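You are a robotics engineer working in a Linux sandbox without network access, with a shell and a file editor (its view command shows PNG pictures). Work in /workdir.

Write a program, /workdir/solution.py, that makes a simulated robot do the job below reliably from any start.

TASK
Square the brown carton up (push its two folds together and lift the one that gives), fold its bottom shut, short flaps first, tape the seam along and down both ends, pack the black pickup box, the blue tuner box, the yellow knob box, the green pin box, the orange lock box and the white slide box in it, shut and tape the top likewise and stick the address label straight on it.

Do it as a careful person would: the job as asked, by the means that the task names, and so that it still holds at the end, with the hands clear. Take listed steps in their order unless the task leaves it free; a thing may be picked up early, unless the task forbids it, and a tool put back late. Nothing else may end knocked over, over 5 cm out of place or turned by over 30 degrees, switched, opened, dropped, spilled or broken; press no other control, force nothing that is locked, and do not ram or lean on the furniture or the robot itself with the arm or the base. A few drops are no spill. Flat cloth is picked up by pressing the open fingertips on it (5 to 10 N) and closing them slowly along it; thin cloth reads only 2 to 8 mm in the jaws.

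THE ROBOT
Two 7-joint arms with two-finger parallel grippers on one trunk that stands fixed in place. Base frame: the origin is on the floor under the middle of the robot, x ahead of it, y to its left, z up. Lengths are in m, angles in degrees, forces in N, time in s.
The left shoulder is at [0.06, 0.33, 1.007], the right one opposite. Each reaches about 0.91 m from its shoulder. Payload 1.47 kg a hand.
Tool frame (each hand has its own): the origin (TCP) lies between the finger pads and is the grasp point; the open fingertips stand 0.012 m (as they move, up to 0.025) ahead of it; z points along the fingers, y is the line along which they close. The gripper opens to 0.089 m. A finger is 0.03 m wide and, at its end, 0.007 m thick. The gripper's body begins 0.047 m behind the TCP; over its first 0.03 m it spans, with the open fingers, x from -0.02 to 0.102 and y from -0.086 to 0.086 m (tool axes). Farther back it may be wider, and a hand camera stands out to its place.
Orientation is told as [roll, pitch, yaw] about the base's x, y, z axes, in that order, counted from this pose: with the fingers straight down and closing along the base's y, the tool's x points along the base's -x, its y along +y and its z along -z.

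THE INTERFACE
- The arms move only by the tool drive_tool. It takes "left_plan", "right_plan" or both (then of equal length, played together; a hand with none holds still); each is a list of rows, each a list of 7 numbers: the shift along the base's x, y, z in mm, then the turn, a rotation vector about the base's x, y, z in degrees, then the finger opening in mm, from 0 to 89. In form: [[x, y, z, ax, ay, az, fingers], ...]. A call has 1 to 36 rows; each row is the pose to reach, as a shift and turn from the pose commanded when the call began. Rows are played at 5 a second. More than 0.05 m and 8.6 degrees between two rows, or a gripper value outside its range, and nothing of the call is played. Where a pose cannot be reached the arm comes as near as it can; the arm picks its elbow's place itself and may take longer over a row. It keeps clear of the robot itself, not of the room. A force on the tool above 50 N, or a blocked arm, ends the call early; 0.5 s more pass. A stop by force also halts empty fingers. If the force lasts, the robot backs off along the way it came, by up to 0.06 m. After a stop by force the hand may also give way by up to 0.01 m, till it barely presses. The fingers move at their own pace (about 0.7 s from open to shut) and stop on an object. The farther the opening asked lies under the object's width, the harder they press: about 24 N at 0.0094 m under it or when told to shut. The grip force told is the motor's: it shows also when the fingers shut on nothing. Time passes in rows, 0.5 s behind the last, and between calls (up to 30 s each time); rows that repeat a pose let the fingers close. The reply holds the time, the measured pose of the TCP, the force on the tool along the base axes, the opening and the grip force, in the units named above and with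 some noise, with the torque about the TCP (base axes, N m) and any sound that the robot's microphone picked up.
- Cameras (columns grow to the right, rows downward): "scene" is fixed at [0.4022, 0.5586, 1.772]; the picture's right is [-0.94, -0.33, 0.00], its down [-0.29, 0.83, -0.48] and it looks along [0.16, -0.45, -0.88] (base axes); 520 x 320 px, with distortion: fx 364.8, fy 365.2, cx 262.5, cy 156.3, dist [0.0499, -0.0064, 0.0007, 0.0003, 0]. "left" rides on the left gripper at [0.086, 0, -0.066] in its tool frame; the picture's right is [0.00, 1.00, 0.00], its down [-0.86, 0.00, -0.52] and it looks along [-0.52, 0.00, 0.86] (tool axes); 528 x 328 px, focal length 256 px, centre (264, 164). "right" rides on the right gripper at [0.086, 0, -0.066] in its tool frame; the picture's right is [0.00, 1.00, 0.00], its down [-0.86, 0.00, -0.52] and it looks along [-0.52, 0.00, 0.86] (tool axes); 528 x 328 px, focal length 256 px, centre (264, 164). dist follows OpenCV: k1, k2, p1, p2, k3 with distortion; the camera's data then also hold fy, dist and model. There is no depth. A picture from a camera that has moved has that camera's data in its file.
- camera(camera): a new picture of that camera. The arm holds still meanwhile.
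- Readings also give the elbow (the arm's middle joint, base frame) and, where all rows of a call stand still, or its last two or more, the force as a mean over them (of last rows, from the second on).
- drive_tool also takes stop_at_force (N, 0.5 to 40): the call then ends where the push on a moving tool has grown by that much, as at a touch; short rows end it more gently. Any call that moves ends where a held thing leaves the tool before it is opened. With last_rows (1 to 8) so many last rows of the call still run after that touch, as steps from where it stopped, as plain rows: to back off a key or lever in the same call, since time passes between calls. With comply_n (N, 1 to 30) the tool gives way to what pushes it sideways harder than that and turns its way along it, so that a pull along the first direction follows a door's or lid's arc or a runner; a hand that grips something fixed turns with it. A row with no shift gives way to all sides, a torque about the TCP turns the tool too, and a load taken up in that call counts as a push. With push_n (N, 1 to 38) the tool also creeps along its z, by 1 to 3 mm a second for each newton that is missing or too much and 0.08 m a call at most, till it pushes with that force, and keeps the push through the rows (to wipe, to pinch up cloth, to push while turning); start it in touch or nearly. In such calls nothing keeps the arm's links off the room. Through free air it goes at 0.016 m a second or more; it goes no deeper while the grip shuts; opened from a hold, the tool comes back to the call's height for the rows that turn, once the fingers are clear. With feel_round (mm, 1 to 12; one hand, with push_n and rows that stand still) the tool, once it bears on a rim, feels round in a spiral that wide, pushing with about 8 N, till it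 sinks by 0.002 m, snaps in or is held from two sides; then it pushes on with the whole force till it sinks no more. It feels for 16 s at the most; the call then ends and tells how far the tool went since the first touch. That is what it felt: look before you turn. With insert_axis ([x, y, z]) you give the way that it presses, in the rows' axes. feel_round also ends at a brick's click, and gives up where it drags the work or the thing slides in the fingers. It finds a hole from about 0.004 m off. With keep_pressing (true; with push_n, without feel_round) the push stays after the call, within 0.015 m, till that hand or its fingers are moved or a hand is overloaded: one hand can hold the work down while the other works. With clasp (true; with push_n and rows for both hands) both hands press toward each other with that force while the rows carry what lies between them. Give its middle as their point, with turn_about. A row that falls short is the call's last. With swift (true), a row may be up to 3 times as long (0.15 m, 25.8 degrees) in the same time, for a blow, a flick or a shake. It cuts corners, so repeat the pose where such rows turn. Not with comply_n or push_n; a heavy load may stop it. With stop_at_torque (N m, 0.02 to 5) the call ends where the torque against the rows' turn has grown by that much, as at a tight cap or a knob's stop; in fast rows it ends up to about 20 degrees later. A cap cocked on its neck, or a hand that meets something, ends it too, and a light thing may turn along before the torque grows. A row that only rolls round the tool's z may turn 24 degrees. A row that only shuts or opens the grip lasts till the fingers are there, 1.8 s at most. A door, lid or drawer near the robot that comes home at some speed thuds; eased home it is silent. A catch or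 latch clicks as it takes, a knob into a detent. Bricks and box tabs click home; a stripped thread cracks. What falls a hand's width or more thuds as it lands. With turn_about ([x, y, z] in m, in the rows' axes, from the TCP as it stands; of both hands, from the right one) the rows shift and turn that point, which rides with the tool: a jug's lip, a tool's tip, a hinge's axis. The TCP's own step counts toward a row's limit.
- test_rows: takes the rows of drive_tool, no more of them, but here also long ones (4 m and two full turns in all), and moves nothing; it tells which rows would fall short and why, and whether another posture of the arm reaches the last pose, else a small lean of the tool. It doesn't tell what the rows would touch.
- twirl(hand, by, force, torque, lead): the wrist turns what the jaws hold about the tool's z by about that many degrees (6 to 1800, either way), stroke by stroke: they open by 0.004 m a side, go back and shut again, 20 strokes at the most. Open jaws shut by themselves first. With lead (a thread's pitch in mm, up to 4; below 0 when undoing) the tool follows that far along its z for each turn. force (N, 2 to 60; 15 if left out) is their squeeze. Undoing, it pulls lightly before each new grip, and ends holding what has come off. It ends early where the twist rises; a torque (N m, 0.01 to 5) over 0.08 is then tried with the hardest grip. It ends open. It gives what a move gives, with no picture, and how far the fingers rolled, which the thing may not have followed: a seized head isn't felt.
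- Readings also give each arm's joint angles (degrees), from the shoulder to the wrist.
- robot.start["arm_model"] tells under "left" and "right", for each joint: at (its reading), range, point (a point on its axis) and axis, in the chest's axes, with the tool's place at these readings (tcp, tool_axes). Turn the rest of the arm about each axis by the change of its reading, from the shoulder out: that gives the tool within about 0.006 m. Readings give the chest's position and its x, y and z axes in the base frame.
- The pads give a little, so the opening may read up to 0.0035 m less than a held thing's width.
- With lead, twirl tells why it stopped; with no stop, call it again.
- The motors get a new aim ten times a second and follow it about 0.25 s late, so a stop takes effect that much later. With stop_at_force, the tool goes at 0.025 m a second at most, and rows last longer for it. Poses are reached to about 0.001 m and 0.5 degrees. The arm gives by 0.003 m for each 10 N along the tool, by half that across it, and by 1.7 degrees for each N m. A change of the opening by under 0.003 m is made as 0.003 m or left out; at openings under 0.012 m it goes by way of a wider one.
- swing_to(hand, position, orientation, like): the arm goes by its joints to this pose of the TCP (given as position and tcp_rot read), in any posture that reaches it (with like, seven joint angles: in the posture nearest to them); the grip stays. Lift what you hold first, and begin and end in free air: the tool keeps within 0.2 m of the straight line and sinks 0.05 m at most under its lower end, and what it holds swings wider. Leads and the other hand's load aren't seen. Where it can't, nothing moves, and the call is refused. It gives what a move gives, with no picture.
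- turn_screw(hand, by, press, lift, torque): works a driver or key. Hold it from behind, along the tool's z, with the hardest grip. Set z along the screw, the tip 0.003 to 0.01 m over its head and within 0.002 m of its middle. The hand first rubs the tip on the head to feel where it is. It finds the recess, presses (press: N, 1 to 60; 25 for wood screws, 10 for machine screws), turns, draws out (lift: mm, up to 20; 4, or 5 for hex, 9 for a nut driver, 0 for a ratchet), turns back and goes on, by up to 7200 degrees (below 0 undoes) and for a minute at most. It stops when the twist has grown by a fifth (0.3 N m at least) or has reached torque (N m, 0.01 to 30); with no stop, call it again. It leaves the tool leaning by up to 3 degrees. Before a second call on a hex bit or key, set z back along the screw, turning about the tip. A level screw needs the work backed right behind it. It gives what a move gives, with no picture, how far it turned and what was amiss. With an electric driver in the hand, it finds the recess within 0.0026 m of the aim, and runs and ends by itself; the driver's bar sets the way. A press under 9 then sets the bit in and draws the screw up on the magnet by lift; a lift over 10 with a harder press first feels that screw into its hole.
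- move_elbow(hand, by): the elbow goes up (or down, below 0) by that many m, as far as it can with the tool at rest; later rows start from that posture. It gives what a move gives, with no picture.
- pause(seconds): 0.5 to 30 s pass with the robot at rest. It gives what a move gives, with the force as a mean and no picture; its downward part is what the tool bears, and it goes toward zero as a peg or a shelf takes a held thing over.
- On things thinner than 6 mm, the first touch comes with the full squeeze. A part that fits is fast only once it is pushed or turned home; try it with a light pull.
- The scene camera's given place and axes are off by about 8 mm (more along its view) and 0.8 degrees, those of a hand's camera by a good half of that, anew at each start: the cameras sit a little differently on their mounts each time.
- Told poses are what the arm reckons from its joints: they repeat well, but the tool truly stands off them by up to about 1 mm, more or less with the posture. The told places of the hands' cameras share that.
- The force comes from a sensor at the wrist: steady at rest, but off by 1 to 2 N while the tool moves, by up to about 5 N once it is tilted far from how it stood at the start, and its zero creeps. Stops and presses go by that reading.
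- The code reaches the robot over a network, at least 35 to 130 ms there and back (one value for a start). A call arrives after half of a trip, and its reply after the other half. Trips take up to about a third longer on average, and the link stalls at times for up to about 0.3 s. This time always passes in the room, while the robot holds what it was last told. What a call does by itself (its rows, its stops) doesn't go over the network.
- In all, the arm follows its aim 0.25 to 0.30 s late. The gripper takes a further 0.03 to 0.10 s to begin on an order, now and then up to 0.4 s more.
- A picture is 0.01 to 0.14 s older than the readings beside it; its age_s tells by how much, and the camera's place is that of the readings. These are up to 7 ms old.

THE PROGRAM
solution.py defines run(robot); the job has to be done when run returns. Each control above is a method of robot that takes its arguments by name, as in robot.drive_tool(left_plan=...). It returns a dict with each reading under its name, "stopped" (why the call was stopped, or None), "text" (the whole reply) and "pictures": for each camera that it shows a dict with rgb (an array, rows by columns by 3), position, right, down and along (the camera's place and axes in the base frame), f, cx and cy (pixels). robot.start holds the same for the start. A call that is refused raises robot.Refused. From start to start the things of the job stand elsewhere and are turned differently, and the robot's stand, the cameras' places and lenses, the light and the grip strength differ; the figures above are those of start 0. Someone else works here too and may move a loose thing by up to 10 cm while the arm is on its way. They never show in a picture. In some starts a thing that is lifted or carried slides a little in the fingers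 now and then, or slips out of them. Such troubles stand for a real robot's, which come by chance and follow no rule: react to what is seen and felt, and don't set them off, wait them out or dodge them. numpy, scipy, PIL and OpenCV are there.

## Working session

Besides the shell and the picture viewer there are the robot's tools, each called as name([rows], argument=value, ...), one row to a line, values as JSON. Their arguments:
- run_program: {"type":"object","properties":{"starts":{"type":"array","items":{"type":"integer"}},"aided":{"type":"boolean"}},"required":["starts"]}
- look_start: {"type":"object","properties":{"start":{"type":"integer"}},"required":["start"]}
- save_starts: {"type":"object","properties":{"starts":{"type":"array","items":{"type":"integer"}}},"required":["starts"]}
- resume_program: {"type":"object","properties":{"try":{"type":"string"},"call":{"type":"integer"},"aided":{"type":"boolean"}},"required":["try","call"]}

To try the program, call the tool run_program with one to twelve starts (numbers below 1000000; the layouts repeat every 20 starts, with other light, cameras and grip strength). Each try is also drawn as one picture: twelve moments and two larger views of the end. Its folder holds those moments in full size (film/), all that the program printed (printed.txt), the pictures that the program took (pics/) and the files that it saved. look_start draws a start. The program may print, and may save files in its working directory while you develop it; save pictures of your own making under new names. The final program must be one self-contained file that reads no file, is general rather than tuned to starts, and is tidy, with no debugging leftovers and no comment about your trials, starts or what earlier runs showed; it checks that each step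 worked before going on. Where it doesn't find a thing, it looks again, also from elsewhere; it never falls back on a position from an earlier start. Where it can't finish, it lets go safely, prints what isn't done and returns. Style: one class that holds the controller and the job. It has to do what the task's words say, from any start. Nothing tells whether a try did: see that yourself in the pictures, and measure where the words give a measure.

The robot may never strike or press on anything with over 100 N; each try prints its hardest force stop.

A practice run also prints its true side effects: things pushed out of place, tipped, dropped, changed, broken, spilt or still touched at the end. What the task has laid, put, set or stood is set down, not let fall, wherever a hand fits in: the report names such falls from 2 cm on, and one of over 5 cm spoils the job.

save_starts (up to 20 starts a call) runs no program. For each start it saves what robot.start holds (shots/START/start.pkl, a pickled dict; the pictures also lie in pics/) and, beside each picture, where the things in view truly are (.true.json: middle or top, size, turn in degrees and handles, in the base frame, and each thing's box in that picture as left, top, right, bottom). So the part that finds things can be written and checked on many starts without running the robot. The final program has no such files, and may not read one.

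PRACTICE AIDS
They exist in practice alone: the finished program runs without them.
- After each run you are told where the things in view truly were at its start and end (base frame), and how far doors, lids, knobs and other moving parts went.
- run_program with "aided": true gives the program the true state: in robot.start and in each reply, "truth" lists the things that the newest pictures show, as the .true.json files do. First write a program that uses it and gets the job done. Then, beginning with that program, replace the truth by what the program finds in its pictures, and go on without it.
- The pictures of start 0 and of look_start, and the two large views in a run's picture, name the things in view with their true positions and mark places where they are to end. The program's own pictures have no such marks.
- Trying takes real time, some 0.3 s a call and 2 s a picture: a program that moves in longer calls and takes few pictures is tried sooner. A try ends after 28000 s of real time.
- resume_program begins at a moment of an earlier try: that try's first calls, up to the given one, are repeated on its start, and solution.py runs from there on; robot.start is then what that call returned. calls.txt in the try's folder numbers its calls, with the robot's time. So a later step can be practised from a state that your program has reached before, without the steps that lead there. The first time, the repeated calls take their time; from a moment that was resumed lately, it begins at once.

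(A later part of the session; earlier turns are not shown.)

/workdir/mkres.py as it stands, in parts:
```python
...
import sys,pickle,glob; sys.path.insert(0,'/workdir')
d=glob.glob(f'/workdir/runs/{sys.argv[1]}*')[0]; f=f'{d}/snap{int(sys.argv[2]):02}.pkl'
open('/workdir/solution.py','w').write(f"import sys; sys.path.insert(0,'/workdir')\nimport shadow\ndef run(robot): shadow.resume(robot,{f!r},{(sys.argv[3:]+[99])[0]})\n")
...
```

run_program(starts=[70,72,74,76,77,78,79,60,64,68])

```text
start 70: the program ran to its end; ended at 1685 s after 1119 calls; force stops 0; side effects: none; picture: runs/099_start70/film.png
truly, at the start (base frame, m): brown carton middle [0.505, -0.16, 0.852], turned -90.0 degrees; black pickup box middle [0.42, 0.045, 0.866], turned -87.0 degrees; brown carton inside top [0.465, -0.16, 0.923], turned -90.0 degrees; blue tuner box middle [0.408, 0.169, 0.865], turned 92.0 degrees; yellow knob box middle [0.506, 0.078, 0.863], turned 7.0 degrees; green pin box middle [0.492, 0.168, 0.861], turned 23.0 degrees; orange lock box middle [0.572, -0.019, 0.863], turned -79.0 degrees; white slide box middle [0.596, 0.072, 0.865], turned 79.0 degrees; address label middle [0.67, -0.061, 0.932], turned -90.0 degrees; brown carton front bottom flap middle [0.424, -0.16, 0.852], turned to 0.0 degrees (shut 90.0, open 0.0); brown carton left bottom flap middle [0.428, -0.125, 0.858], turned to 0.0 degrees (shut 90.0, open 0.0); brown carton back bottom flap middle [0.424, -0.3, 0.861], turned to 0.0 degrees (shut 90.0, open 0.0); brown carton left wall middle [0.505, -0.125, 0.858], turned to 2.0 degrees (shut 90.0, open 0.0); brown carton back wall middle [0.505, -0.3, 0.861], turned to 178.0 degrees (shut 90.0, open 0.0); brown carton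 left top flap middle [0.582, -0.125, 0.858], turned to 0.0 degrees (shut 90.0, open 0.0); brown carton front top flap middle [0.586, -0.16, 0.852], turned to 0.0 degrees (shut 90.0, open 0.0)
truly, at the end (base frame, m): brown carton middle [0.559, -0.227, 0.897], turned -71.0 degrees; address label middle [0.464, -0.266, 0.945], turned -160.0 degrees; brown carton back top flap middle [0.457, -0.264, 0.943], turned to 90.2 degrees (shut 90.0, open 0.0); brown carton back wall middle [0.423, -0.275, 0.897], turned to 91.1 degrees (shut 90.0, open 0.0); red tape gun middle [0.55, -0.533, 0.879], turned 5.0 degrees; brown carton front top flap middle [0.525, -0.238, 0.943], turned to 90.2 degrees (shut 90.0, open 0.0); brown carton left top flap middle [0.469, -0.183, 0.939], turned to 89.9 degrees (shut 90.0, open 0.0)
truly, parts that move: brown carton front bottom flap turns from 90 (shut) to 0 (open) degrees: 0 at the start, 0 to 90.3 on the way, 90 at the end; brown carton left bottom flap turns from 90 (shut) to 0 (open) degrees: 0 at the start, 0 to 148.4 on the way, 89.7 at the end; brown carton back bottom flap turns from 90 (shut) to 0 (open) degrees: 0 at the start, -3.3 to 90.3 on the way, 90 at the end; brown carton left wall turns from 90 (shut) to 0 (open) degrees: 2 at the start, 2 to 135 on the way, 88.9 at the end; brown carton back wall turns from 90 (shut) to 0 (open) degrees: 178 at the start, 45 to 178 on the way, 91.1 at the end; brown carton left top flap turns from 90 (shut) to 0 (open) degrees: 0 at the start, -0.9 to 145.5 on the way, 89.9 at the end; brown carton front top flap turns from 90 (shut) to 0 (open) degrees: 0 at the start, -81.9 to 90.3 on the way, 90.2 at the end; brown carton back top flap turns from 90 (shut) to 0 (open)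 degrees: 0 at the start, -76.2 to 90.3 on the way, 90.2 at the end
Could not pack the blue box: a thing slipped out of the fingers
Could not tape the top from one end: the tape gun has slid in the fingers

start 72: the program ran to its end; ended at 1782 s after 1146 calls; force stops 0; side effects: none; picture: runs/099_start72/film.png
truly, at the start (base frame, m): brown carton middle [0.594, -0.297, 0.852], turned -81.0 degrees; black pickup box middle [0.519, -0.087, 0.866], turned -98.0 degrees; brown carton inside top [0.555, -0.303, 0.923], turned -81.0 degrees; blue tuner box middle [0.498, 0.041, 0.865], turned -21.0 degrees; yellow knob box middle [0.597, -0.107, 0.863], turned -86.0 degrees; green pin box middle [0.649, 0.091, 0.861], turned -54.0 degrees; orange lock box middle [0.688, -0.062, 0.863], turned -18.0 degrees; white slide box middle [0.612, 0.007, 0.865], turned 7.0 degrees; address label middle [0.77, -0.161, 0.932], turned -90.0 degrees; brown carton left bottom flap middle [0.512, -0.274, 0.858], turned to 0.0 degrees (shut 90.0, open 0.0); brown carton front bottom flap middle [0.513, -0.31, 0.852], turned to 0.0 degrees (shut 90.0, open 0.0); brown carton left wall middle [0.589, -0.263, 0.858], turned to 2.0 degrees (shut 90.0, open 0.0); brown carton back bottom flap middle [0.534, -0.448, 0.861], turned to 0.0 degrees (shut 90.0, open 0.0)
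truly, at the end (base frame, m): brown carton middle [0.624, -0.258, 0.897], turned -59.0 degrees; address label middle [0.536, -0.308, 0.945], turned 29.0 degrees; brown carton back top flap middle [0.531, -0.314, 0.943], turned to 90.2 degrees (shut 90.0, open 0.0); brown carton back wall middle [0.501, -0.333, 0.897], turned to 90.6 degrees (shut 90.0, open 0.0); brown carton left top flap middle [0.526, -0.234, 0.939], turned to 89.9 degrees (shut 90.0, open 0.0); brown carton front top flap middle [0.593, -0.276, 0.943], turned to 90.1 degrees (shut 90.0, open 0.0)
truly, parts that move: brown carton left bottom flap turns from 90 (shut) to 0 (open) degrees: 0 at the start, 0 to 145.7 on the way, 89.7 at the end; brown carton front bottom flap turns from 90 (shut) to 0 (open) degrees: 0 at the start, 0 to 90.4 on the way, 90.1 at the end; brown carton left wall turns from 90 (shut) to 0 (open) degrees: 2 at the start, 2 to 135 on the way, 89.4 at the end; brown carton back bottom flap turns from 90 (shut) to 0 (open) degrees: 0 at the start, -2 to 90.4 on the way, 90 at the end; brown carton left top flap turns from 90 (shut) to 0 (open) degrees: 0 at the start, -0.9 to 142 on the way, 89.9 at the end; brown carton back wall turns from 90 (shut) to 0 (open) degrees: 178 at the start, 45 to 178 on the way, 90.6 at the end; brown carton front top flap turns from 90 (shut) to 0 (open) degrees: 0 at the start, -76.9 to 90.3 on the way, 90.1 at the end; brown carton back top flap turns from 90 (shut) to 0 (open) degrees: 0 at the start, -74.9 to 90.3 on the way, 90.2 at the end
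Could not fold the long bottom flaps: a long flap still stands up

start 74: the program ran to its end; ended at 1711 s after 1103 calls; force stops 0; side effects: none; picture: runs/099_start74/film.png
truly, at the start (base frame, m): brown carton middle [0.464, -0.237, 0.852], turned -79.0 degrees; black pickup box middle [0.36, -0.028, 0.866], turned -79.0 degrees; brown carton inside top [0.425, -0.245, 0.923], turned -79.0 degrees; blue tuner box middle [0.362, 0.112, 0.865], turned -70.0 degrees; yellow knob box middle [0.375, 0.217, 0.863], turned 93.0 degrees; green pin box middle [0.451, 0.009, 0.861], turned 152.0 degrees; orange lock box middle [0.543, 0.042, 0.863], turned -96.0 degrees; white slide box middle [0.478, 0.148, 0.865], turned 162.0 degrees; address label middle [0.62, -0.111, 0.932], turned -90.0 degrees; brown carton left bottom flap middle [0.381, -0.217, 0.858], turned to 0.0 degrees (shut 90.0, open 0.0); brown carton front bottom flap middle [0.384, -0.252, 0.852], turned to 0.0 degrees (shut 90.0, open 0.0); brown carton left wall middle [0.457, -0.203, 0.858], turned to 2.0 degrees (shut 90.0, open 0.0); brown carton left top flap middle [0.533, -0.188, 0.858], turned to 0.0 degrees (shut 90.0, open 0.0); brown carton back bottom flap middle [0.41, -0.39, 0.861], turned to 0.0 degrees (shut 90.0, open 0.0); brown carton front top flap middle [0.544, -0.222, 0.852], turned to 0.0 degrees (shut 90.0, open 0.0); brown carton back wall middle [0.49, -0.375, 0.861], turned to 178.0 degrees (shut 90.0, open 0.0)
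truly, at the end (base frame, m): brown carton middle [0.528, -0.281, 0.897], turned -77.0 degrees; address label middle [0.432, -0.305, 0.945], turned -167.0 degrees; brown carton back top flap middle [0.423, -0.309, 0.943], turned to 90.2 degrees (shut 90.0, open 0.0); brown carton back wall middle [0.389, -0.317, 0.897], turned to 91.7 degrees (shut 90.0, open 0.0); brown carton front top flap middle [0.493, -0.289, 0.943], turned to 90.1 degrees (shut 90.0, open 0.0); brown carton left top flap middle [0.443, -0.229, 0.939], turned to 89.8 degrees (shut 90.0, open 0.0); red tape gun middle [0.51, -0.582, 0.879], turned -3.0 degrees
truly, parts that move: brown carton left bottom flap turns from 90 (shut) to 0 (open) degrees: 0 at the start, 0 to 145.8 on the way, 89.7 at the end; brown carton front bottom flap turns from 90 (shut) to 0 (open) degrees: 0 at the start, 0 to 90.3 on the way, 90.1 at the end; brown carton left wall turns from 90 (shut) to 0 (open) degrees: 2 at the start, 2 to 135 on the way, 88.3 at the end; brown carton left top flap turns from 90 (shut) to 0 (open) degrees: 0 at the start, -0.4 to 146.2 on the way, 89.8 at the end; brown carton back bottom flap turns from 90 (shut) to 0 (open) degrees: 0 at the start, -2.4 to 90.3 on the way, 90 at the end; brown carton front top flap turns from 90 (shut) to 0 (open) degrees: 0 at the start, -81.2 to 90.2 on the way, 90.1 at the end; brown carton back wall turns from 90 (shut) to 0 (open) degrees: 178 at the start, 45 to 178 on the way, 91.7 at the end; brown carton back top flap turns from 90 (shut) to 0 (open) degrees: 0 at the start, -74.9 to 90.3 on the way, 90.2 at the end
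Could not pack the yellow box: the yellow box is not where it was

start 76: the program ran to its end; ended at 2510 s after 1506 calls; force stops 0; side effects: sh pickup on the floor; sh knobs on the floor; sh pins on the floor; sh locks on the floor; sh slide on the floor; picture: runs/099_start76/film.png
truly, at the start (base frame, m): brown carton middle [0.472, -0.083, 0.852], turned -88.0 degrees; black pickup box middle [0.396, 0.118, 0.866], turned 175.0 degrees; brown carton inside top [0.432, -0.085, 0.923], turned -88.0 degrees; blue tuner box middle [0.406, 0.261, 0.865], turned -121.0 degrees; yellow knob box middle [0.486, 0.154, 0.863], turned 68.0 degrees; green pin box middle [0.518, 0.287, 0.861], turned -5.0 degrees; orange lock box middle [0.586, 0.069, 0.863], turned -110.0 degrees; white slide box middle [0.603, 0.203, 0.865], turned -82.0 degrees; address label middle [0.67, -0.011, 0.932], turned -90.0 degrees; brown carton left bottom flap middle [0.393, -0.051, 0.858], turned to 0.0 degrees (shut 90.0, open 0.0); brown carton front bottom flap middle [0.391, -0.087, 0.852], turned to 0.0 degrees (shut 90.0, open 0.0); brown carton left wall middle [0.47, -0.048, 0.858], turned to 2.0 degrees (shut 90.0, open 0.0); brown carton back bottom flap middle [0.397, -0.226, 0.861], turned to 0.0 degrees (shut 90.0, open 0.0); brown carton back wall middle [0.478, -0.223, 0.861], turned to 178.0 degrees (shut 90.0, open 0.0); brown carton left top flap middle [0.548, -0.045, 0.858], turned to 0.0 degrees (shut 90.0, open 0.0); brown carton right bottom flap middle [0.402, -0.261, 0.854], turned to -0.0 degrees (shut 90.0, open 0.0)
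truly, at the end (base frame, m): address label middle [0.67, -0.011, 0.932], turned -90.0 degrees; red tape gun middle [0.564, -0.44, 0.879], turned 9.0 degrees
truly, parts that move: brown carton left bottom flap turns from 90 (shut) to 0 (open) degrees: 0 at the start, -0.2 to 147.1 on the way, 89.7 at the end; brown carton front bottom flap turns from 90 (shut) to 0 (open) degrees: 0 at the start, 0 to 90.3 on the way, 90 at the end; brown carton left wall turns from 90 (shut) to 0 (open) degrees: 2 at the start, 2 to 135 on the way, 91.5 at the end; brown carton back bottom flap turns from 90 (shut) to 0 (open) degrees: 0 at the start, -2.3 to 90.3 on the way, 90 at the end; brown carton back wall turns from 90 (shut) to 0 (open) degrees: 178 at the start, 45 to 178 on the way, 88.5 at the end; brown carton left top flap turns from 90 (shut) to 0 (open) degrees: 0 at the start, -11 to 1.5 on the way, 1.4 at the end; brown carton right bottom flap turns from 90 (shut) to 0 (open) degrees: -0 at the start, -0 to 141.7 on the way, 89.7 at the end; brown carton right wall turns from 90 (shut) to 0 (open) degrees: 2 at the start, 2 to 135 on the way, 91.5 at the end
Could not tape the bottom from one end: the tape gun has slid in the fingers
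Could not tape the bottom from one end: a thing slipped out of the fingers
Could not pack the black box: the black box is not at its place
Could not pack the orange box: the box is not between the fingers
Could not fold the short top flaps: the carton is not where it was
Could not fold the short top flaps: a short flap has sprung back
Could not fold the short top flaps: the carton is nowhere to be seen
Could not fold the short top flaps: the carton is nowhere to be seen
Could not fold the short top flaps: the carton is nowhere to be seen
Could not fold the short top flaps: the carton is nowhere to be seen
Could not fold the short top flaps: the carton is nowhere to be seen
Could not fold the short top flaps: the carton is not where it was
Not done: fold the short top flaps, fold the long top flaps, tape the top from one end, put the tape gun back, give the carton a quarter turn, give the carton a quarter turn, tape the top from the other end, put the tape gun back, take the label, stick the label on, smooth the label

start 77: the program ran to its end; ended at 1690 s after 1081 calls; force stops 0; side effects: none; picture: runs/099_start77/film.png
truly, at the start (base frame, m): brown carton middle [0.459, -0.167, 0.852], turned -75.0 degrees; black pickup box middle [0.411, 0.06, 0.866], turned -85.0 degrees; brown carton inside top [0.421, -0.177, 0.923], turned -75.0 degrees; blue tuner box middle [0.563, 0.18, 0.865], turned -104.0 degrees; yellow knob box middle [0.452, 0.202, 0.863], turned -163.0 degrees; green pin box middle [0.6, 0.084, 0.861], turned -84.0 degrees; orange lock box middle [0.582, 0.003, 0.863], turned -25.0 degrees; white slide box middle [0.386, 0.185, 0.865], turned -97.0 degrees; address label middle [0.67, -0.111, 0.932], turned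 -90.0 degrees; brown carton left bottom flap middle [0.375, -0.153, 0.858], turned to 0.0 degrees (shut 90.0, open 0.0); brown carton front bottom flap middle [0.381, -0.188, 0.852], turned to 0.0 degrees (shut 90.0, open 0.0); brown carton left wall middle [0.45, -0.133, 0.858], turned to 2.0 degrees (shut 90.0, open 0.0); brown carton back bottom flap middle [0.417, -0.323, 0.861], turned to 0.0 degrees (shut 90.0, open 0.0); brown carton left top flap middle [0.525, -0.113, 0.858], turned to 0.0 degrees (shut 90.0, open 0.0); brown carton back wall middle [0.495, -0.303, 0.861], turned to 178.0 degrees (shut 90.0, open 0.0); brown carton front top flap middle [0.538, -0.146, 0.852], turned to 0.0 degrees (shut 90.0, open 0.0)
truly, at the end (base frame, m): brown carton middle [0.556, -0.273, 0.897], turned -69.0 degrees; address label middle [0.463, -0.311, 0.945], turned -159.0 degrees; brown carton back top flap middle [0.456, -0.314, 0.943], turned to 90.2 degrees (shut 90.0, open 0.0); brown carton right top flap middle [0.515, -0.366, 0.939], turned to 89.9 degrees (shut 90.0, open 0.0); brown carton back wall middle [0.423, -0.327, 0.897], turned to 90.8 degrees (shut 90.0, open 0.0); brown carton right wall middle [0.529, -0.4, 0.897], turned to 89.2 degrees (shut 90.0, open 0.0); brown carton front top flap middle [0.523, -0.286, 0.943], turned to 90.2 degrees (shut 90.0, open 0.0); brown carton left top flap middle [0.464, -0.234, 0.939], turned to 89.9 degrees (shut 90.0, open 0.0); red tape gun middle [0.567, -0.546, 0.879], turned 9.0 degrees
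truly, parts that move: brown carton left bottom flap turns from 90 (shut) to 0 (open) degrees: 0 at the start, 0 to 143.8 on the way, 89.7 at the end; brown carton front bottom flap turns from 90 (shut) to 0 (open) degrees: 0 at the start, 0 to 90.3 on the way, 90 at the end; brown carton left wall turns from 90 (shut) to 0 (open) degrees: 2 at the start, 2 to 104.4 on the way, 89.2 at the end; brown carton back bottom flap turns from 90 (shut) to 0 (open) degrees: 0 at the start, -2.3 to 90.3 on the way, 90 at the end; brown carton left top flap turns from 90 (shut) to 0 (open) degrees: 0 at the start, -0.6 to 145.8 on the way, 89.9 at the end; brown carton back wall turns from 90 (shut) to 0 (open) degrees: 178 at the start, 45 to 178 on the way, 90.8 at the end; brown carton front top flap turns from 90 (shut) to 0 (open) degrees: 0 at the start, -81 to 90.3 on the way, 90.2 at the end; brown carton right bottom flap turns from 90 (shut) to 0 (open) degrees: -0 at the start, -0 to 146 on the way, 89.7 at the end
Could not fold the long top flaps: a long flap still stands up

start 78: the program ran to its end; ended at 1810 s after 1133 calls; force stops 0; side effects: none; picture: runs/099_start78/film.png
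truly, at the start (base frame, m): brown carton middle [0.555, -0.16, 0.852], turned -90.0 degrees; black pickup box middle [0.451, 0.033, 0.866], turned -2.0 degrees; brown carton inside top [0.515, -0.16, 0.923], turned -90.0 degrees; blue tuner box middle [0.466, 0.244, 0.865], turned -69.0 degrees; yellow knob box middle [0.548, 0.03, 0.863], turned -85.0 degrees; green pin box middle [0.641, 0.23, 0.861], turned -107.0 degrees; orange lock box middle [0.551, 0.179, 0.863], turned 129.0 degrees; white slide box middle [0.466, 0.11, 0.865], turned -6.0 degrees; address label middle [0.72, -0.061, 0.932], turned -90.0 degrees; brown carton front bottom flap middle [0.474, -0.16, 0.852], turned to 0.0 degrees (shut 90.0, open 0.0); brown carton left bottom flap middle [0.478, -0.125, 0.858], turned to 0.0 degrees (shut 90.0, open 0.0); brown carton back bottom flap middle [0.474, -0.3, 0.861], turned to 0.0 degrees (shut 90.0, open 0.0); brown carton left wall middle [0.555, -0.125, 0.858], turned to 2.0 degrees (shut 90.0, open 0.0); brown carton back wall middle [0.555, -0.3, 0.861], turned to 178.0 degrees (shut 90.0, open 0.0); brown carton left top flap middle [0.632, -0.125, 0.858], turned to 0.0 degrees (shut 90.0, open 0.0); brown carton front top flap middle [0.636, -0.16, 0.852], turned to 0.0 degrees (shut 90.0, open 0.0)
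truly, at the end (base frame, m): brown carton middle [0.592, -0.216, 0.897], turned -65.0 degrees; address label middle [0.5, -0.261, 0.945], turned -155.0 degrees; brown carton back top flap middle [0.494, -0.261, 0.943], turned to 89.9 degrees (shut 90.0, open 0.0); brown carton back wall middle [0.462, -0.276, 0.897], turned to 90.4 degrees (shut 90.0, open 0.0); brown carton right top flap middle [0.557, -0.311, 0.939], turned to 89.7 degrees (shut 90.0, open 0.0); brown carton right wall middle [0.572, -0.343, 0.897], turned to 89.6 degrees (shut 90.0, open 0.0)
truly, parts that move: brown carton front bottom flap turns from 90 (shut) to 0 (open) degrees: 0 at the start, 0 to 90.3 on the way, 90.2 at the end; brown carton left bottom flap turns from 90 (shut) to 0 (open) degrees: 0 at the start, 0 to 146.8 on the way, 89.7 at the end; brown carton back bottom flap turns from 90 (shut) to 0 (open) degrees: 0 at the start, -2.6 to 90.3 on the way, 90 at the end; brown carton left wall turns from 90 (shut) to 0 (open) degrees: 2 at the start, 2 to 135 on the way, 89.6 at the end; brown carton back wall turns from 90 (shut) to 0 (open) degrees: 178 at the start, 45 to 178 on the way, 90.4 at the end; brown carton left top flap turns from 90 (shut) to 0 (open) degrees: 0 at the start, -0.4 to 145 on the way, 89.7 at the end; brown carton front top flap turns from 90 (shut) to 0 (open) degrees: 0 at the start, -80.3 to 90.1 on the way, 89.8 at the end; brown carton back top flap turns from 90 (shut) to 0 (open) degrees: 0 at the start, -75.6 to 90.2 on the way, 89.9 at the end
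Could not pack the orange box: the orange box is not where it was
Could not fold the long top flaps: a long flap still stands up

start 79: the program ran to its end; ended at 1987 s after 1280 calls; force stops 0; side effects: none; picture: runs/099_start79/film.png
truly, at the start (base frame, m): brown carton middle [0.432, -0.105, 0.852], turned -68.0 degrees; black pickup box middle [0.367, 0.112, 0.866], turned -23.0 degrees; brown carton inside top [0.395, -0.12, 0.923], turned -68.0 degrees; blue tuner box middle [0.398, 0.319, 0.865], turned 33.0 degrees; yellow knob box middle [0.52, 0.08, 0.863], turned 166.0 degrees; green pin box middle [0.374, 0.201, 0.861], turned -113.0 degrees; orange lock box middle [0.527, 0.291, 0.863], turned -166.0 degrees; white slide box middle [0.542, 0.162, 0.865], turned -52.0 degrees; address label middle [0.62, -0.011, 0.932], turned -90.0 degrees; brown carton left bottom flap middle [0.347, -0.102, 0.858], turned to 0.0 degrees (shut 90.0, open 0.0); brown carton left wall middle [0.419, -0.073, 0.858], turned to 2.0 degrees (shut 90.0, open 0.0); brown carton front bottom flap middle [0.356, -0.136, 0.852], turned to 0.0 degrees (shut 90.0, open 0.0); brown carton left top flap middle [0.49, -0.043, 0.858], turned to 0.0 degrees (shut 90.0, open 0.0); brown carton front top flap middle [0.507, -0.075, 0.852], turned to 0.0 degrees (shut 90.0, open 0.0); brown carton back bottom flap middle [0.409, -0.265, 0.861], turned to 0.0 degrees (shut 90.0, open 0.0); brown carton back wall middle [0.484, -0.235, 0.861], turned to 178.0 degrees (shut 90.0, open 0.0)
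truly, at the end (base frame, m): brown carton middle [0.523, -0.18, 0.897], turned -75.0 degrees; address label middle [0.427, -0.211, 0.945], turned -164.0 degrees; red tape gun middle [0.478, -0.463, 0.879], turned 4.0 degrees; brown carton back top flap middle [0.42, -0.212, 0.943], turned to 90.1 degrees (shut 90.0, open 0.0); brown carton back wall middle [0.386, -0.222, 0.897], turned to 91.8 degrees (shut 90.0, open 0.0); brown carton front top flap middle [0.489, -0.189, 0.943], turned to 90.1 degrees (shut 90.0, open 0.0)
truly, parts that move: brown carton left bottom flap turns from 90 (shut) to 0 (open) degrees: 0 at the start, -0.5 to 145.8 on the way, 89.7 at the end; brown carton left wall turns from 90 (shut) to 0 (open) degrees: 2 at the start, 2 to 135 on the way, 88.2 at the end; brown carton front bottom flap turns from 90 (shut) to 0 (open) degrees: 0 at the start, 0 to 90 on the way, 89.9 at the end; brown carton left top flap turns from 90 (shut) to 0 (open) degrees: 0 at the start, -0.4 to 146.4 on the way, 89.8 at the end; brown carton front top flap turns from 90 (shut) to 0 (open) degrees: 0 at the start, -80.2 to 90.3 on the way, 90.1 at the end; brown carton back bottom flap turns from 90 (shut) to 0 (open) degrees: 0 at the start, -2.3 to 90.1 on the way, 90 at the end; brown carton back wall turns from 90 (shut) to 0 (open) degrees: 178 at the start, 45 to 178 on the way, 91.8 at the end; brown carton back top flap turns from 90 (shut) to 0 (open) degrees: 0 at the start, -75.7 to 90.3 on the way, 90.1 at the end
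Could not tape the bottom from the other end: the tape gun has slid in the fingers
Could not put the tape gun back: a thing slipped out of the fingers
Could not tape the top from the other end: the tape gun has slid in the fingers

start 60: the program ran to its end; ended at 1721 s after 1123 calls; force stops 0; side effects: none; picture: runs/099_start60/film.png
truly, at the start (base frame, m): brown carton middle [0.517, -0.08, 0.852], turned -62.0 degrees; black pickup box middle [0.469, 0.255, 0.866], turned -174.0 degrees; brown carton inside top [0.482, -0.099, 0.923], turned -62.0 degrees; blue tuner box middle [0.467, 0.383, 0.865], turned -179.0 degrees; yellow knob box middle [0.62, 0.334, 0.863], turned 26.0 degrees; green pin box middle [0.602, 0.229, 0.861], turned -17.0 degrees; orange lock box middle [0.621, 0.158, 0.863], turned -105.0 degrees; white slide box middle [0.532, 0.122, 0.865], turned 39.0 degrees; address label middle [0.72, 0.039, 0.932], turned -90.0 degrees; brown carton left bottom flap middle [0.432, -0.086, 0.858], turned to 0.0 degrees (shut 90.0, open 0.0); brown carton front bottom flap middle [0.445, -0.119, 0.852], turned to 0.0 degrees (shut 90.0, open 0.0); brown carton left wall middle [0.5, -0.049, 0.858], turned to 2.0 degrees (shut 90.0, open 0.0); brown carton back bottom flap middle [0.511, -0.242, 0.861], turned to 0.0 degrees (shut 90.0, open 0.0); brown carton left top flap middle [0.568, -0.013, 0.858], turned to 0.0 degrees (shut 90.0, open 0.0); brown carton back wall middle [0.583, -0.204, 0.861], turned to 178.0 degrees (shut 90.0, open 0.0); brown carton front top flap middle [0.588, -0.042, 0.852], turned to 0.0 degrees (shut 90.0, open 0.0)
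truly, at the end (base frame, m): brown carton middle [0.592, -0.118, 0.897], turned -65.0 degrees; address label middle [0.502, -0.165, 0.945], turned -154.0 degrees
truly, parts that move: brown carton left bottom flap turns from 90 (shut) to 0 (open) degrees: 0 at the start, -0.5 to 148 on the way, 89.7 at the end; brown carton front bottom flap turns from 90 (shut) to 0 (open) degrees: 0 at the start, 0 to 90.3 on the way, 90 at the end; brown carton left wall turns from 90 (shut) to 0 (open) degrees: 2 at the start, 2 to 135 on the way, 88.9 at the end; brown carton back bottom flap turns from 90 (shut) to 0 (open) degrees: 0 at the start, -2 to 90.3 on the way, 90 at the end; brown carton left top flap turns from 90 (shut) to 0 (open) degrees: 0 at the start, -0.2 to 144.7 on the way, 89.8 at the end; brown carton back wall turns from 90 (shut) to 0 (open) degrees: 178 at the start, 45 to 178 on the way, 91.1 at the end; brown carton front top flap turns from 90 (shut) to 0 (open) degrees: 0 at the start, -80.2 to 90.3 on the way, 90.1 at the end; brown carton back top flap turns from 90 (shut) to 0 (open) degrees: 0 at the start, -75 to 90.3 on the way, 90.1 at the end
Could not pack the black box: the black box is not at its place

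start 64: the program ran to its end; ended at 1753 s after 1166 calls; force stops 0; side effects: none; picture: runs/099_start64/film.png
truly, at the start (base frame, m): brown carton middle [0.415, -0.218, 0.852], turned -70.0 degrees; black pickup box middle [0.377, 0.11, 0.866], turned 156.0 degrees; brown carton inside top [0.378, -0.232, 0.923], turned -70.0 degrees; blue tuner box middle [0.533, -0.01, 0.865], turned 62.0 degrees; yellow knob box middle [0.433, 0.01, 0.863], turned -52.0 degrees; green pin box middle [0.353, -0.003, 0.861], turned 13.0 degrees; orange lock box middle [0.408, 0.211, 0.863], turned -30.0 degrees; white slide box middle [0.505, 0.215, 0.865], turned 128.0 degrees; address label middle [0.62, -0.111, 0.932], turned -90.0 degrees; brown carton left bottom flap middle [0.33, -0.212, 0.858], turned to 0.0 degrees (shut 90.0, open 0.0); brown carton front bottom flap middle [0.338, -0.247, 0.852], turned to 0.0 degrees (shut 90.0, open 0.0); brown carton left wall middle [0.403, -0.185, 0.858], turned to 2.0 degrees (shut 90.0, open 0.0); brown carton back bottom flap middle [0.387, -0.378, 0.861], turned to 0.0 degrees (shut 90.0, open 0.0); brown carton left top flap middle [0.475, -0.159, 0.858], turned to 0.0 degrees (shut 90.0, open 0.0); brown carton back wall middle [0.463, -0.35, 0.861], turned to 178.0 degrees (shut 90.0, open 0.0); brown carton front top flap middle [0.491, -0.19, 0.852], turned to 0.0 degrees (shut 90.0, open 0.0)
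truly, at the end (base frame, m): brown carton middle [0.527, -0.335, 0.897], turned -76.0 degrees; address label middle [0.431, -0.363, 0.945], turned -166.0 degrees; brown carton back top flap middle [0.423, -0.364, 0.943], turned to 90.3 degrees (shut 90.0, open 0.0); brown carton right top flap middle [0.475, -0.423, 0.939], turned to 89.9 degrees (shut 90.0, open 0.0); brown carton back wall middle [0.388, -0.373, 0.897], turned to 91.3 degrees (shut 90.0, open 0.0); brown carton right wall middle [0.484, -0.457, 0.897], turned to 88.7 degrees (shut 90.0, open 0.0); brown carton front top flap middle [0.492, -0.343, 0.943], turned to 90.2 degrees (shut 90.0, open 0.0); brown carton left top flap middle [0.441, -0.285, 0.939], turned to 89.9 degrees (shut 90.0, open 0.0); red tape gun middle [0.492, -0.583, 0.879], turned 4.0 degrees; brown carton left wall middle [0.431, -0.25, 0.897], turned to 88.7 degrees (shut 90.0, open 0.0)
truly, parts that move: brown carton left bottom flap turns from 90 (shut) to 0 (open) degrees: 0 at the start, 0 to 145.2 on the way, 89.7 at the end; brown carton front bottom flap turns from 90 (shut) to 0 (open) degrees: 0 at the start, 0 to 90.3 on the way, 90 at the end; brown carton left wall turns from 90 (shut) to 0 (open) degrees: 2 at the start, 2 to 135 on the way, 88.7 at the end; brown carton back bottom flap turns from 90 (shut) to 0 (open) degrees: 0 at the start, -2.5 to 90.3 on the way, 90 at the end; brown carton left top flap turns from 90 (shut) to 0 (open) degrees: 0 at the start, -0.7 to 145.8 on the way, 89.9 at the end; brown carton back wall turns from 90 (shut) to 0 (open) degrees: 178 at the start, 45 to 178 on the way, 91.3 at the end; brown carton front top flap turns from 90 (shut) to 0 (open) degrees: 0 at the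 start, -81.5 to 90.3 on the way, 90.2 at the end; brown carton back top flap turns from 90 (shut) to 0 (open) degrees: 0 at the start, -72.8 to 90.3 on the way, 90.3 at the end
Could not tape the bottom from one end: a thing slipped out of the fingers
Could not set it upright: the carton is not where it was

start 68: the program ran to its end; ended at 1974 s after 1245 calls; force stops 0; side effects: none; picture: runs/099_start68/film.png
truly, at the start (base frame, m): brown carton middle [0.576, -0.131, 0.852], turned -90.0 degrees; black pickup box middle [0.505, 0.079, 0.866], turned -92.0 degrees; brown carton inside top [0.537, -0.131, 0.923], turned -90.0 degrees; blue tuner box middle [0.518, 0.194, 0.865], turned -97.0 degrees; yellow knob box middle [0.589, 0.029, 0.863], turned -43.0 degrees; green pin box middle [0.673, 0.103, 0.861], turned 124.0 degrees; orange lock box middle [0.634, 0.27, 0.863], turned -63.0 degrees; white slide box middle [0.676, 0.19, 0.865], turned 35.0 degrees; address label middle [0.77, -0.011, 0.932], turned -90.0 degrees; brown carton left bottom flap middle [0.499, -0.096, 0.858], turned to 0.0 degrees (shut 90.0, open 0.0); brown carton front bottom flap middle [0.495, -0.131, 0.852], turned to 0.0 degrees (shut 90.0, open 0.0); brown carton back bottom flap middle [0.496, -0.271, 0.861], turned to 0.0 degrees (shut 90.0, open 0.0); brown carton left wall middle [0.576, -0.096, 0.858], turned to 2.0 degrees (shut 90.0, open 0.0); brown carton back wall middle [0.577, -0.271, 0.861], turned to 178.0 degrees (shut 90.0, open 0.0); brown carton left top flap middle [0.653, -0.095, 0.858], turned to 0.0 degrees (shut 90.0, open 0.0); brown carton front top flap middle [0.658, -0.13, 0.852], turned to 0.0 degrees (shut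 90.0, open 0.0)
truly, at the end (base frame, m): brown carton middle [0.626, -0.162, 0.897], turned -60.0 degrees; address label middle [0.552, -0.209, 0.945], turned -142.0 degrees; brown carton back top flap middle [0.531, -0.214, 0.943], turned to 90.2 degrees (shut 90.0, open 0.0)
truly, parts that move: brown carton left bottom flap turns from 90 (shut) to 0 (open) degrees: 0 at the start, -0.2 to 141.6 on the way, 89.7 at the end; brown carton front bottom flap turns from 90 (shut) to 0 (open) degrees: 0 at the start, 0 to 90.3 on the way, 90 at the end; brown carton back bottom flap turns from 90 (shut) to 0 (open) degrees: 0 at the start, -2.7 to 90.3 on the way, 90 at the end; brown carton left wall turns from 90 (shut) to 0 (open) degrees: 2 at the start, 2 to 135 on the way, 90.9 at the end; brown carton back wall turns from 90 (shut) to 0 (open) degrees: 178 at the start, 45 to 178 on the way, 89.1 at the end; brown carton left top flap turns from 90 (shut) to 0 (open) degrees: 0 at the start, -0.7 to 143.9 on the way, 89.8 at the end; brown carton front top flap turns from 90 (shut) to 0 (open) degrees: 0 at the start, -79.3 to 90.3 on the way, 90.2 at the end; brown carton back top flap turns from 90 (shut) to 0 (open) degrees: 0 at the start, -76.5 to 90.3 on the way, 90.2 at the end
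Could not pack the black box: a thing slipped out of the fingers
Could not fold the long top flaps: a long flap still stands up
```

View /workdir/runs/099_start76/film.png

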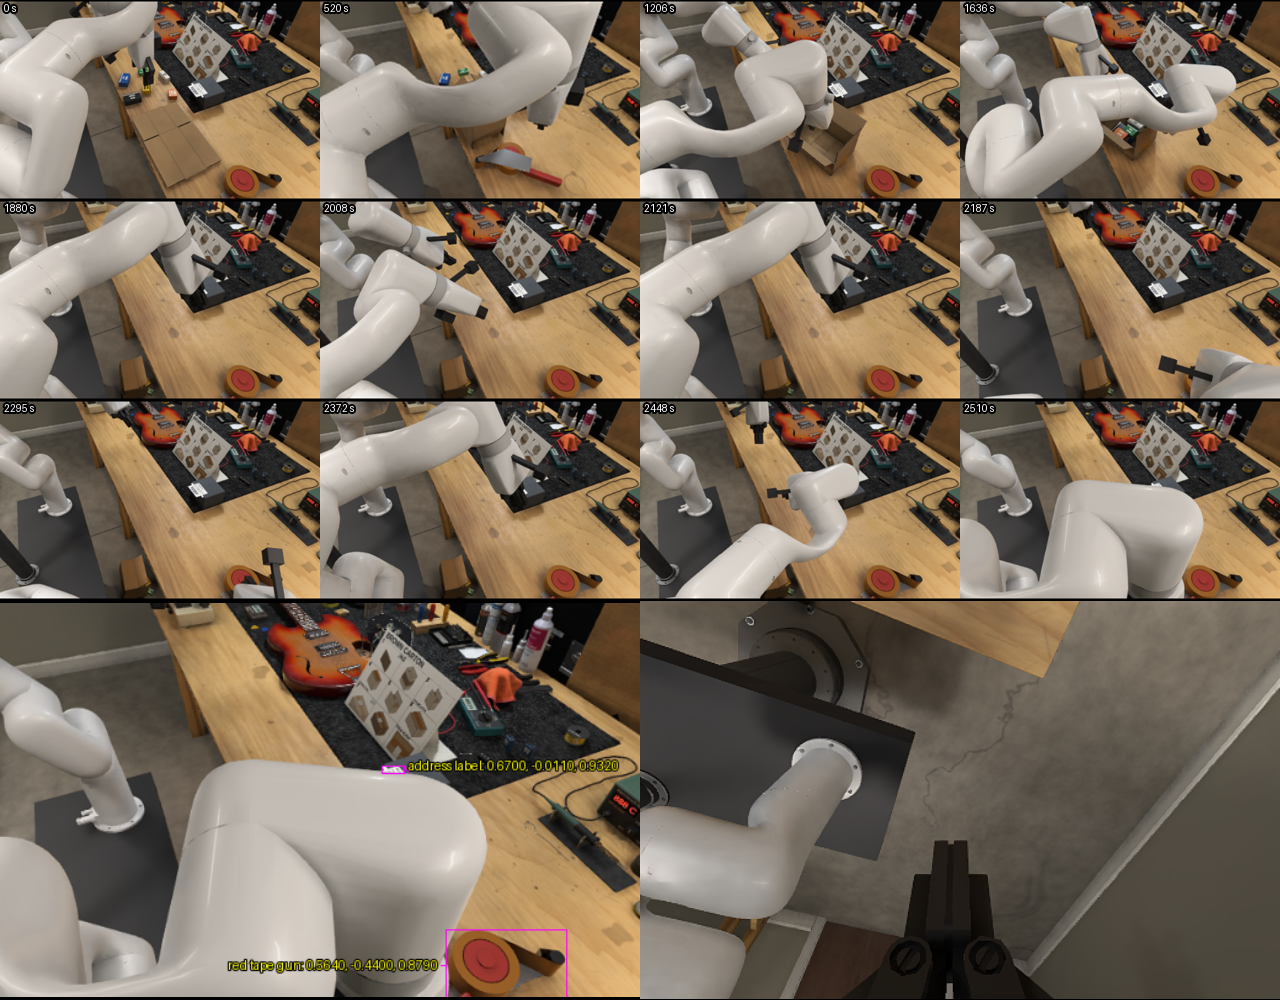

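```bash
cd /workdir; ls runs/099_start76 runs/099_start76/film; ls runs/099_start76/pics | wc -l; ls runs/099_start76/pics | tail -5; sed -n '1,3p;600,620p' runs/099_start76/calls.txt | cut -c1-200
```

```text
runs/099_start76:
calls.txt
film
film.png
pics
printed.txt
solution.py

runs/099_start76/film:
00_0s.png
01_520s.png
02_1206s.png
03_1636s.png
04_1880s.png
05_2008s.png
06_2121s.png
07_2187s.png
08_2295s.png
09_2372s.png
10_2448s.png
11_2510s.png
698
972_scene.png
983_left.json
983_left.png
991_left.json
991_left.png
1 1.5 s swing_to
2 3.1 s swing_to
3 4.6 s swing_to
600 1008.6 s drive_tool
601 1008.7 s camera
602 1014.7 s drive_tool
603 1016.9 s drive_tool
604 1018.8 s drive_tool
605 1020.1 s drive_tool
606 1022.2 s drive_tool
607 1024.3 s drive_tool
608 1026.0 s swing_to
609 1027.5 s swing_to
610 1028.9 s swing_to
611 1030.4 s drive_tool
612 1030.6 s camera
613 1030.7 s camera
614 1033.4 s swing_to
615 1035.6 s swing_to
616 1037.9 s drive_tool
617 1038.0 s camera
618 1038.2 s camera
619 1038.4 s camera
620 1046.8 s swing_to
```

```bash
cd /workdir && cat > pm.py <<'EOF'
"""python pm.py RUN t0 t1 [cams] [width]: montage of a plain run's pictures between these times."""
import sys,glob,cv2,numpy as np,re
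run=glob.glob(f'runs/{sys.argv[1]}*')[0]; t0,t1=map(float,sys.argv[2:4]); cams=(sys.argv[4:]+['lrs'])[0]; W=int((sys.argv[5:]+[260])[0]); H=W*328//528
T={int(l.split()[0]):float(l.split()[1]) for l in open(run+'/calls.txt')}
ims=[]
for n,f in sorted((int(f.split('/')[-1].split('_')[0]),f) for f in glob.glob(run+'/pics/*.png')):
    c=f.split('_')[-1][0]
    if t0<=T.get(n,0)<=t1 and c in cams:
        im=cv2.resize(np.uint8(255*(cv2.imread(f)/255)**.8),(W,H),interpolation=cv2.INTER_AREA); cv2.putText(im,f'{n} {c} {T.get(n,0):.0f}',(2,12),0,.45,(0,255,255),1); ims.append(im)
k=1560//W; print(len(ims)); ims=ims[:k*(1100//H)]
while len(ims)%k: ims.append(ims[0]*0)
cv2.imwrite('m.png',np.vstack([np.hstack(ims[i:i+k]) for i in range(0,len(ims),k)]))
EOF
python pm.py 099_start76 1130 1400 lr
```

```text
22
```

View /workdir/m.png

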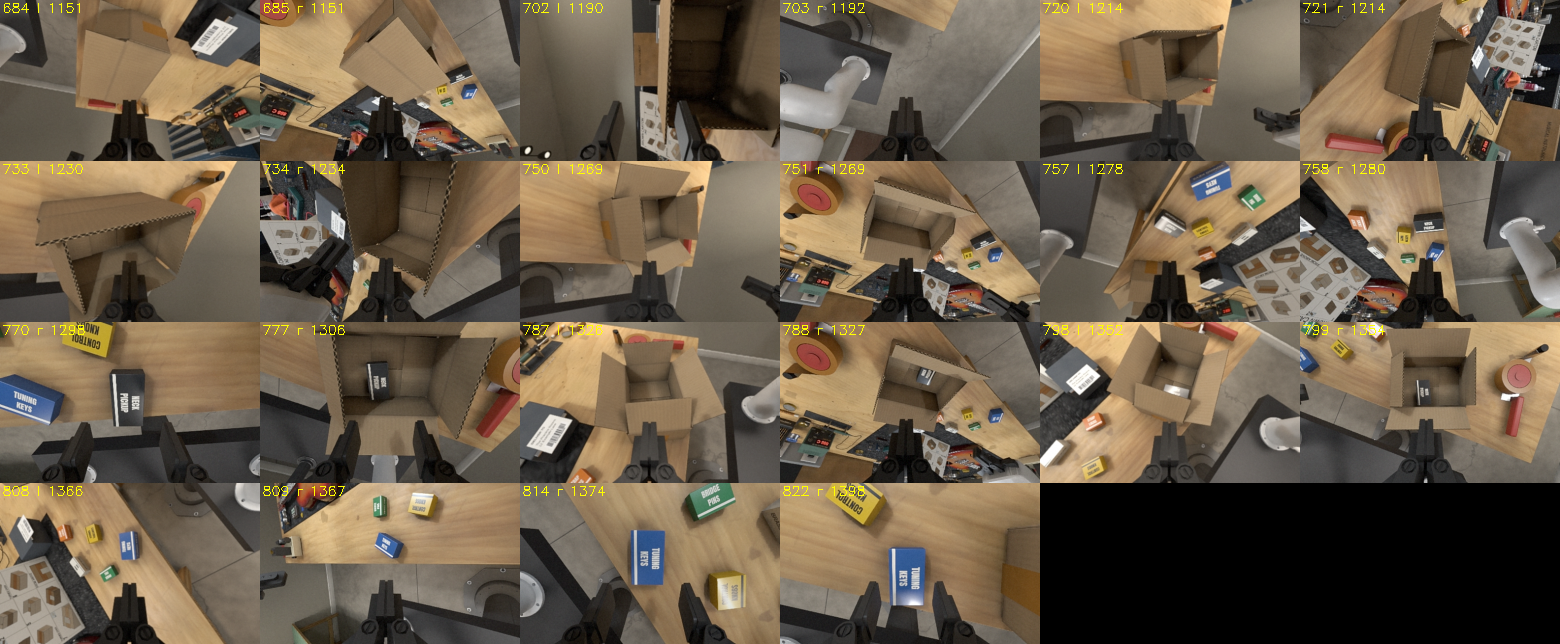

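```bash
cd /workdir && python pm.py 099_start76 1400 1790 lr
```

```text
35
```

View /workdir/m.png

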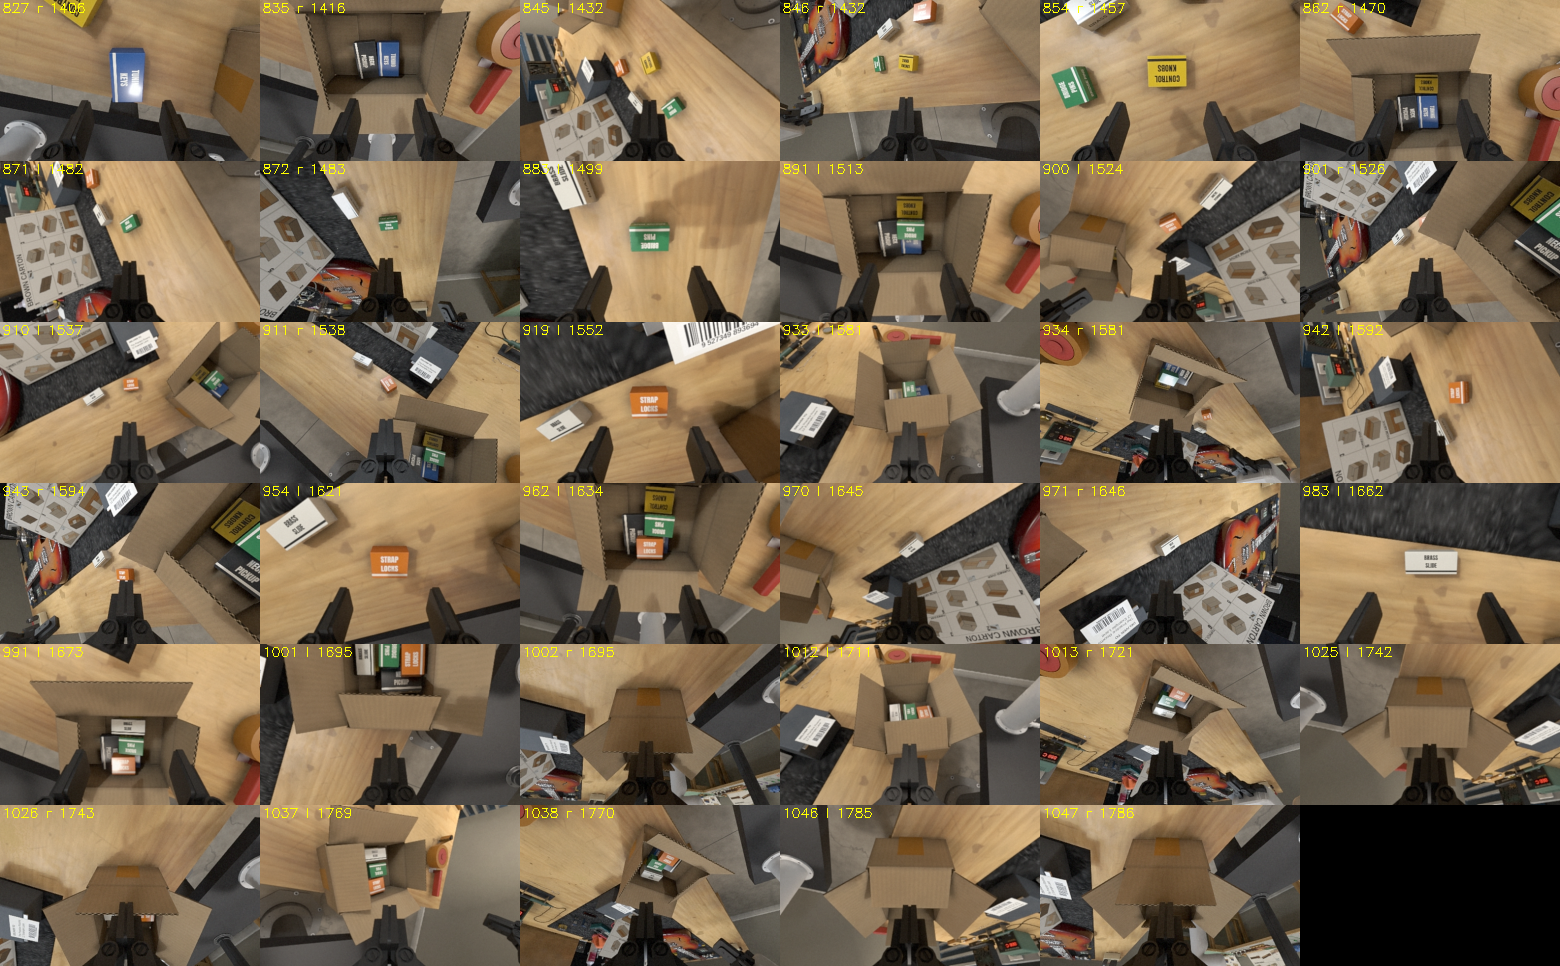

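```bash
cd /workdir && python pm.py 099_start76 1690 1772 lrs 520; cat runs/099_start76/pics/1001_left.json; sed -n '992,1075p' runs/099_start76/calls.txt | tr '\n' ';'
```

```text
12
{"position": [0.4302, -0.0678, 1.1517], "right": [-0.9182, -0.396, -0.0003], "down": [-0.3885, 0.9008, 0.1941], "along": [-0.0766, 0.1783, -0.981], "f": 255.9, "cx": 264.0, "cy": 164.0, "age_s": 0.075}992 1683.7 s pause;993 1686.2 s drive_tool;994 1687.5 s drive_tool;995 1689.0 s swing_to;996 1690.5 s swing_to;997 1691.9 s swing_to;998 1693.3 s swing_to;999 1694.8 s drive_tool;1000 1695.0 s camera;1001 1695.1 s camera;1002 1695.3 s camera;1003 1698.1 s swing_to;1004 1699.5 s swing_to;1005 1700.9 s swing_to;1006 1702.3 s swing_to;1007 1703.9 s swing_to;1008 1705.4 s drive_tool;1009 1705.5 s camera;1010 1705.7 s camera;1011 1705.9 s camera;1012 1710.8 s drive_tool;1013 1721.4 s pause;1014 1723.9 s drive_tool;1015 1725.0 s drive_tool;1016 1726.5 s swing_to;1017 1728.0 s swing_to;1018 1729.5 s swing_to;1019 1731.0 s drive_tool;1020 1731.1 s camera;1021 1731.3 s camera;1022 1731.5 s camera;1023 1739.2 s swing_to;1024 1740.6 s swing_to;1025 1742.0 s swing_to;1026 1743.3 s swing_to;1027 1744.8 s drive_tool;1028 1745.0 s camera;1029 1745.2 s camera;1030 1745.3 s camera;1031 1750.3 s drive_tool;1032 1761.0 s pause;1033 1763.5 s drive_tool;1034 1764.6 s drive_tool;1035 1766.1 s swing_to;1036 1767.5 s swing_to;1037 1769.0 s swing_to;1038 1770.5 s drive_tool;1039 1770.7 s camera;1040 1770.9 s camera;1041 1771.1 s camera;1042 1778.9 s swing_to;1043 1780.6 s swing_to;1044 1782.0 s swing_to;1045 1783.5 s swing_to;1046 1785.0 s swing_to;1047 1786.5 s swing_to;1048 1788.0 s swing_to;1049 1789.5 s drive_tool;1050 1789.7 s camera;1051 1789.8 s camera;1052 1790.0 s camera;1053 1793.2 s swing_to;1054 1794.7 s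 swing_to;1055 1796.1 s swing_to;1056 1797.7 s swing_to;1057 1799.2 s swing_to;1058 1800.8 s swing_to;1059 1802.4 s swing_to;1060 1804.1 s swing_to;1061 1805.7 s swing_to;1062 1807.2 s drive_tool;1063 1807.3 s camera;1064 1807.5 s camera;1065 1807.7 s camera;1066 1812.6 s drive_tool;1067 1823.3 s pause;1068 1825.8 s drive_tool;1069 1826.9 s drive_tool;1070 1828.4 s swing_to;1071 1829.9 s swing_to;1072 1831.7 s swing_to;1073 1833.2 s swing_to;1074 1834.8 s swing_to;1075 1836.3 s swing_to;
```

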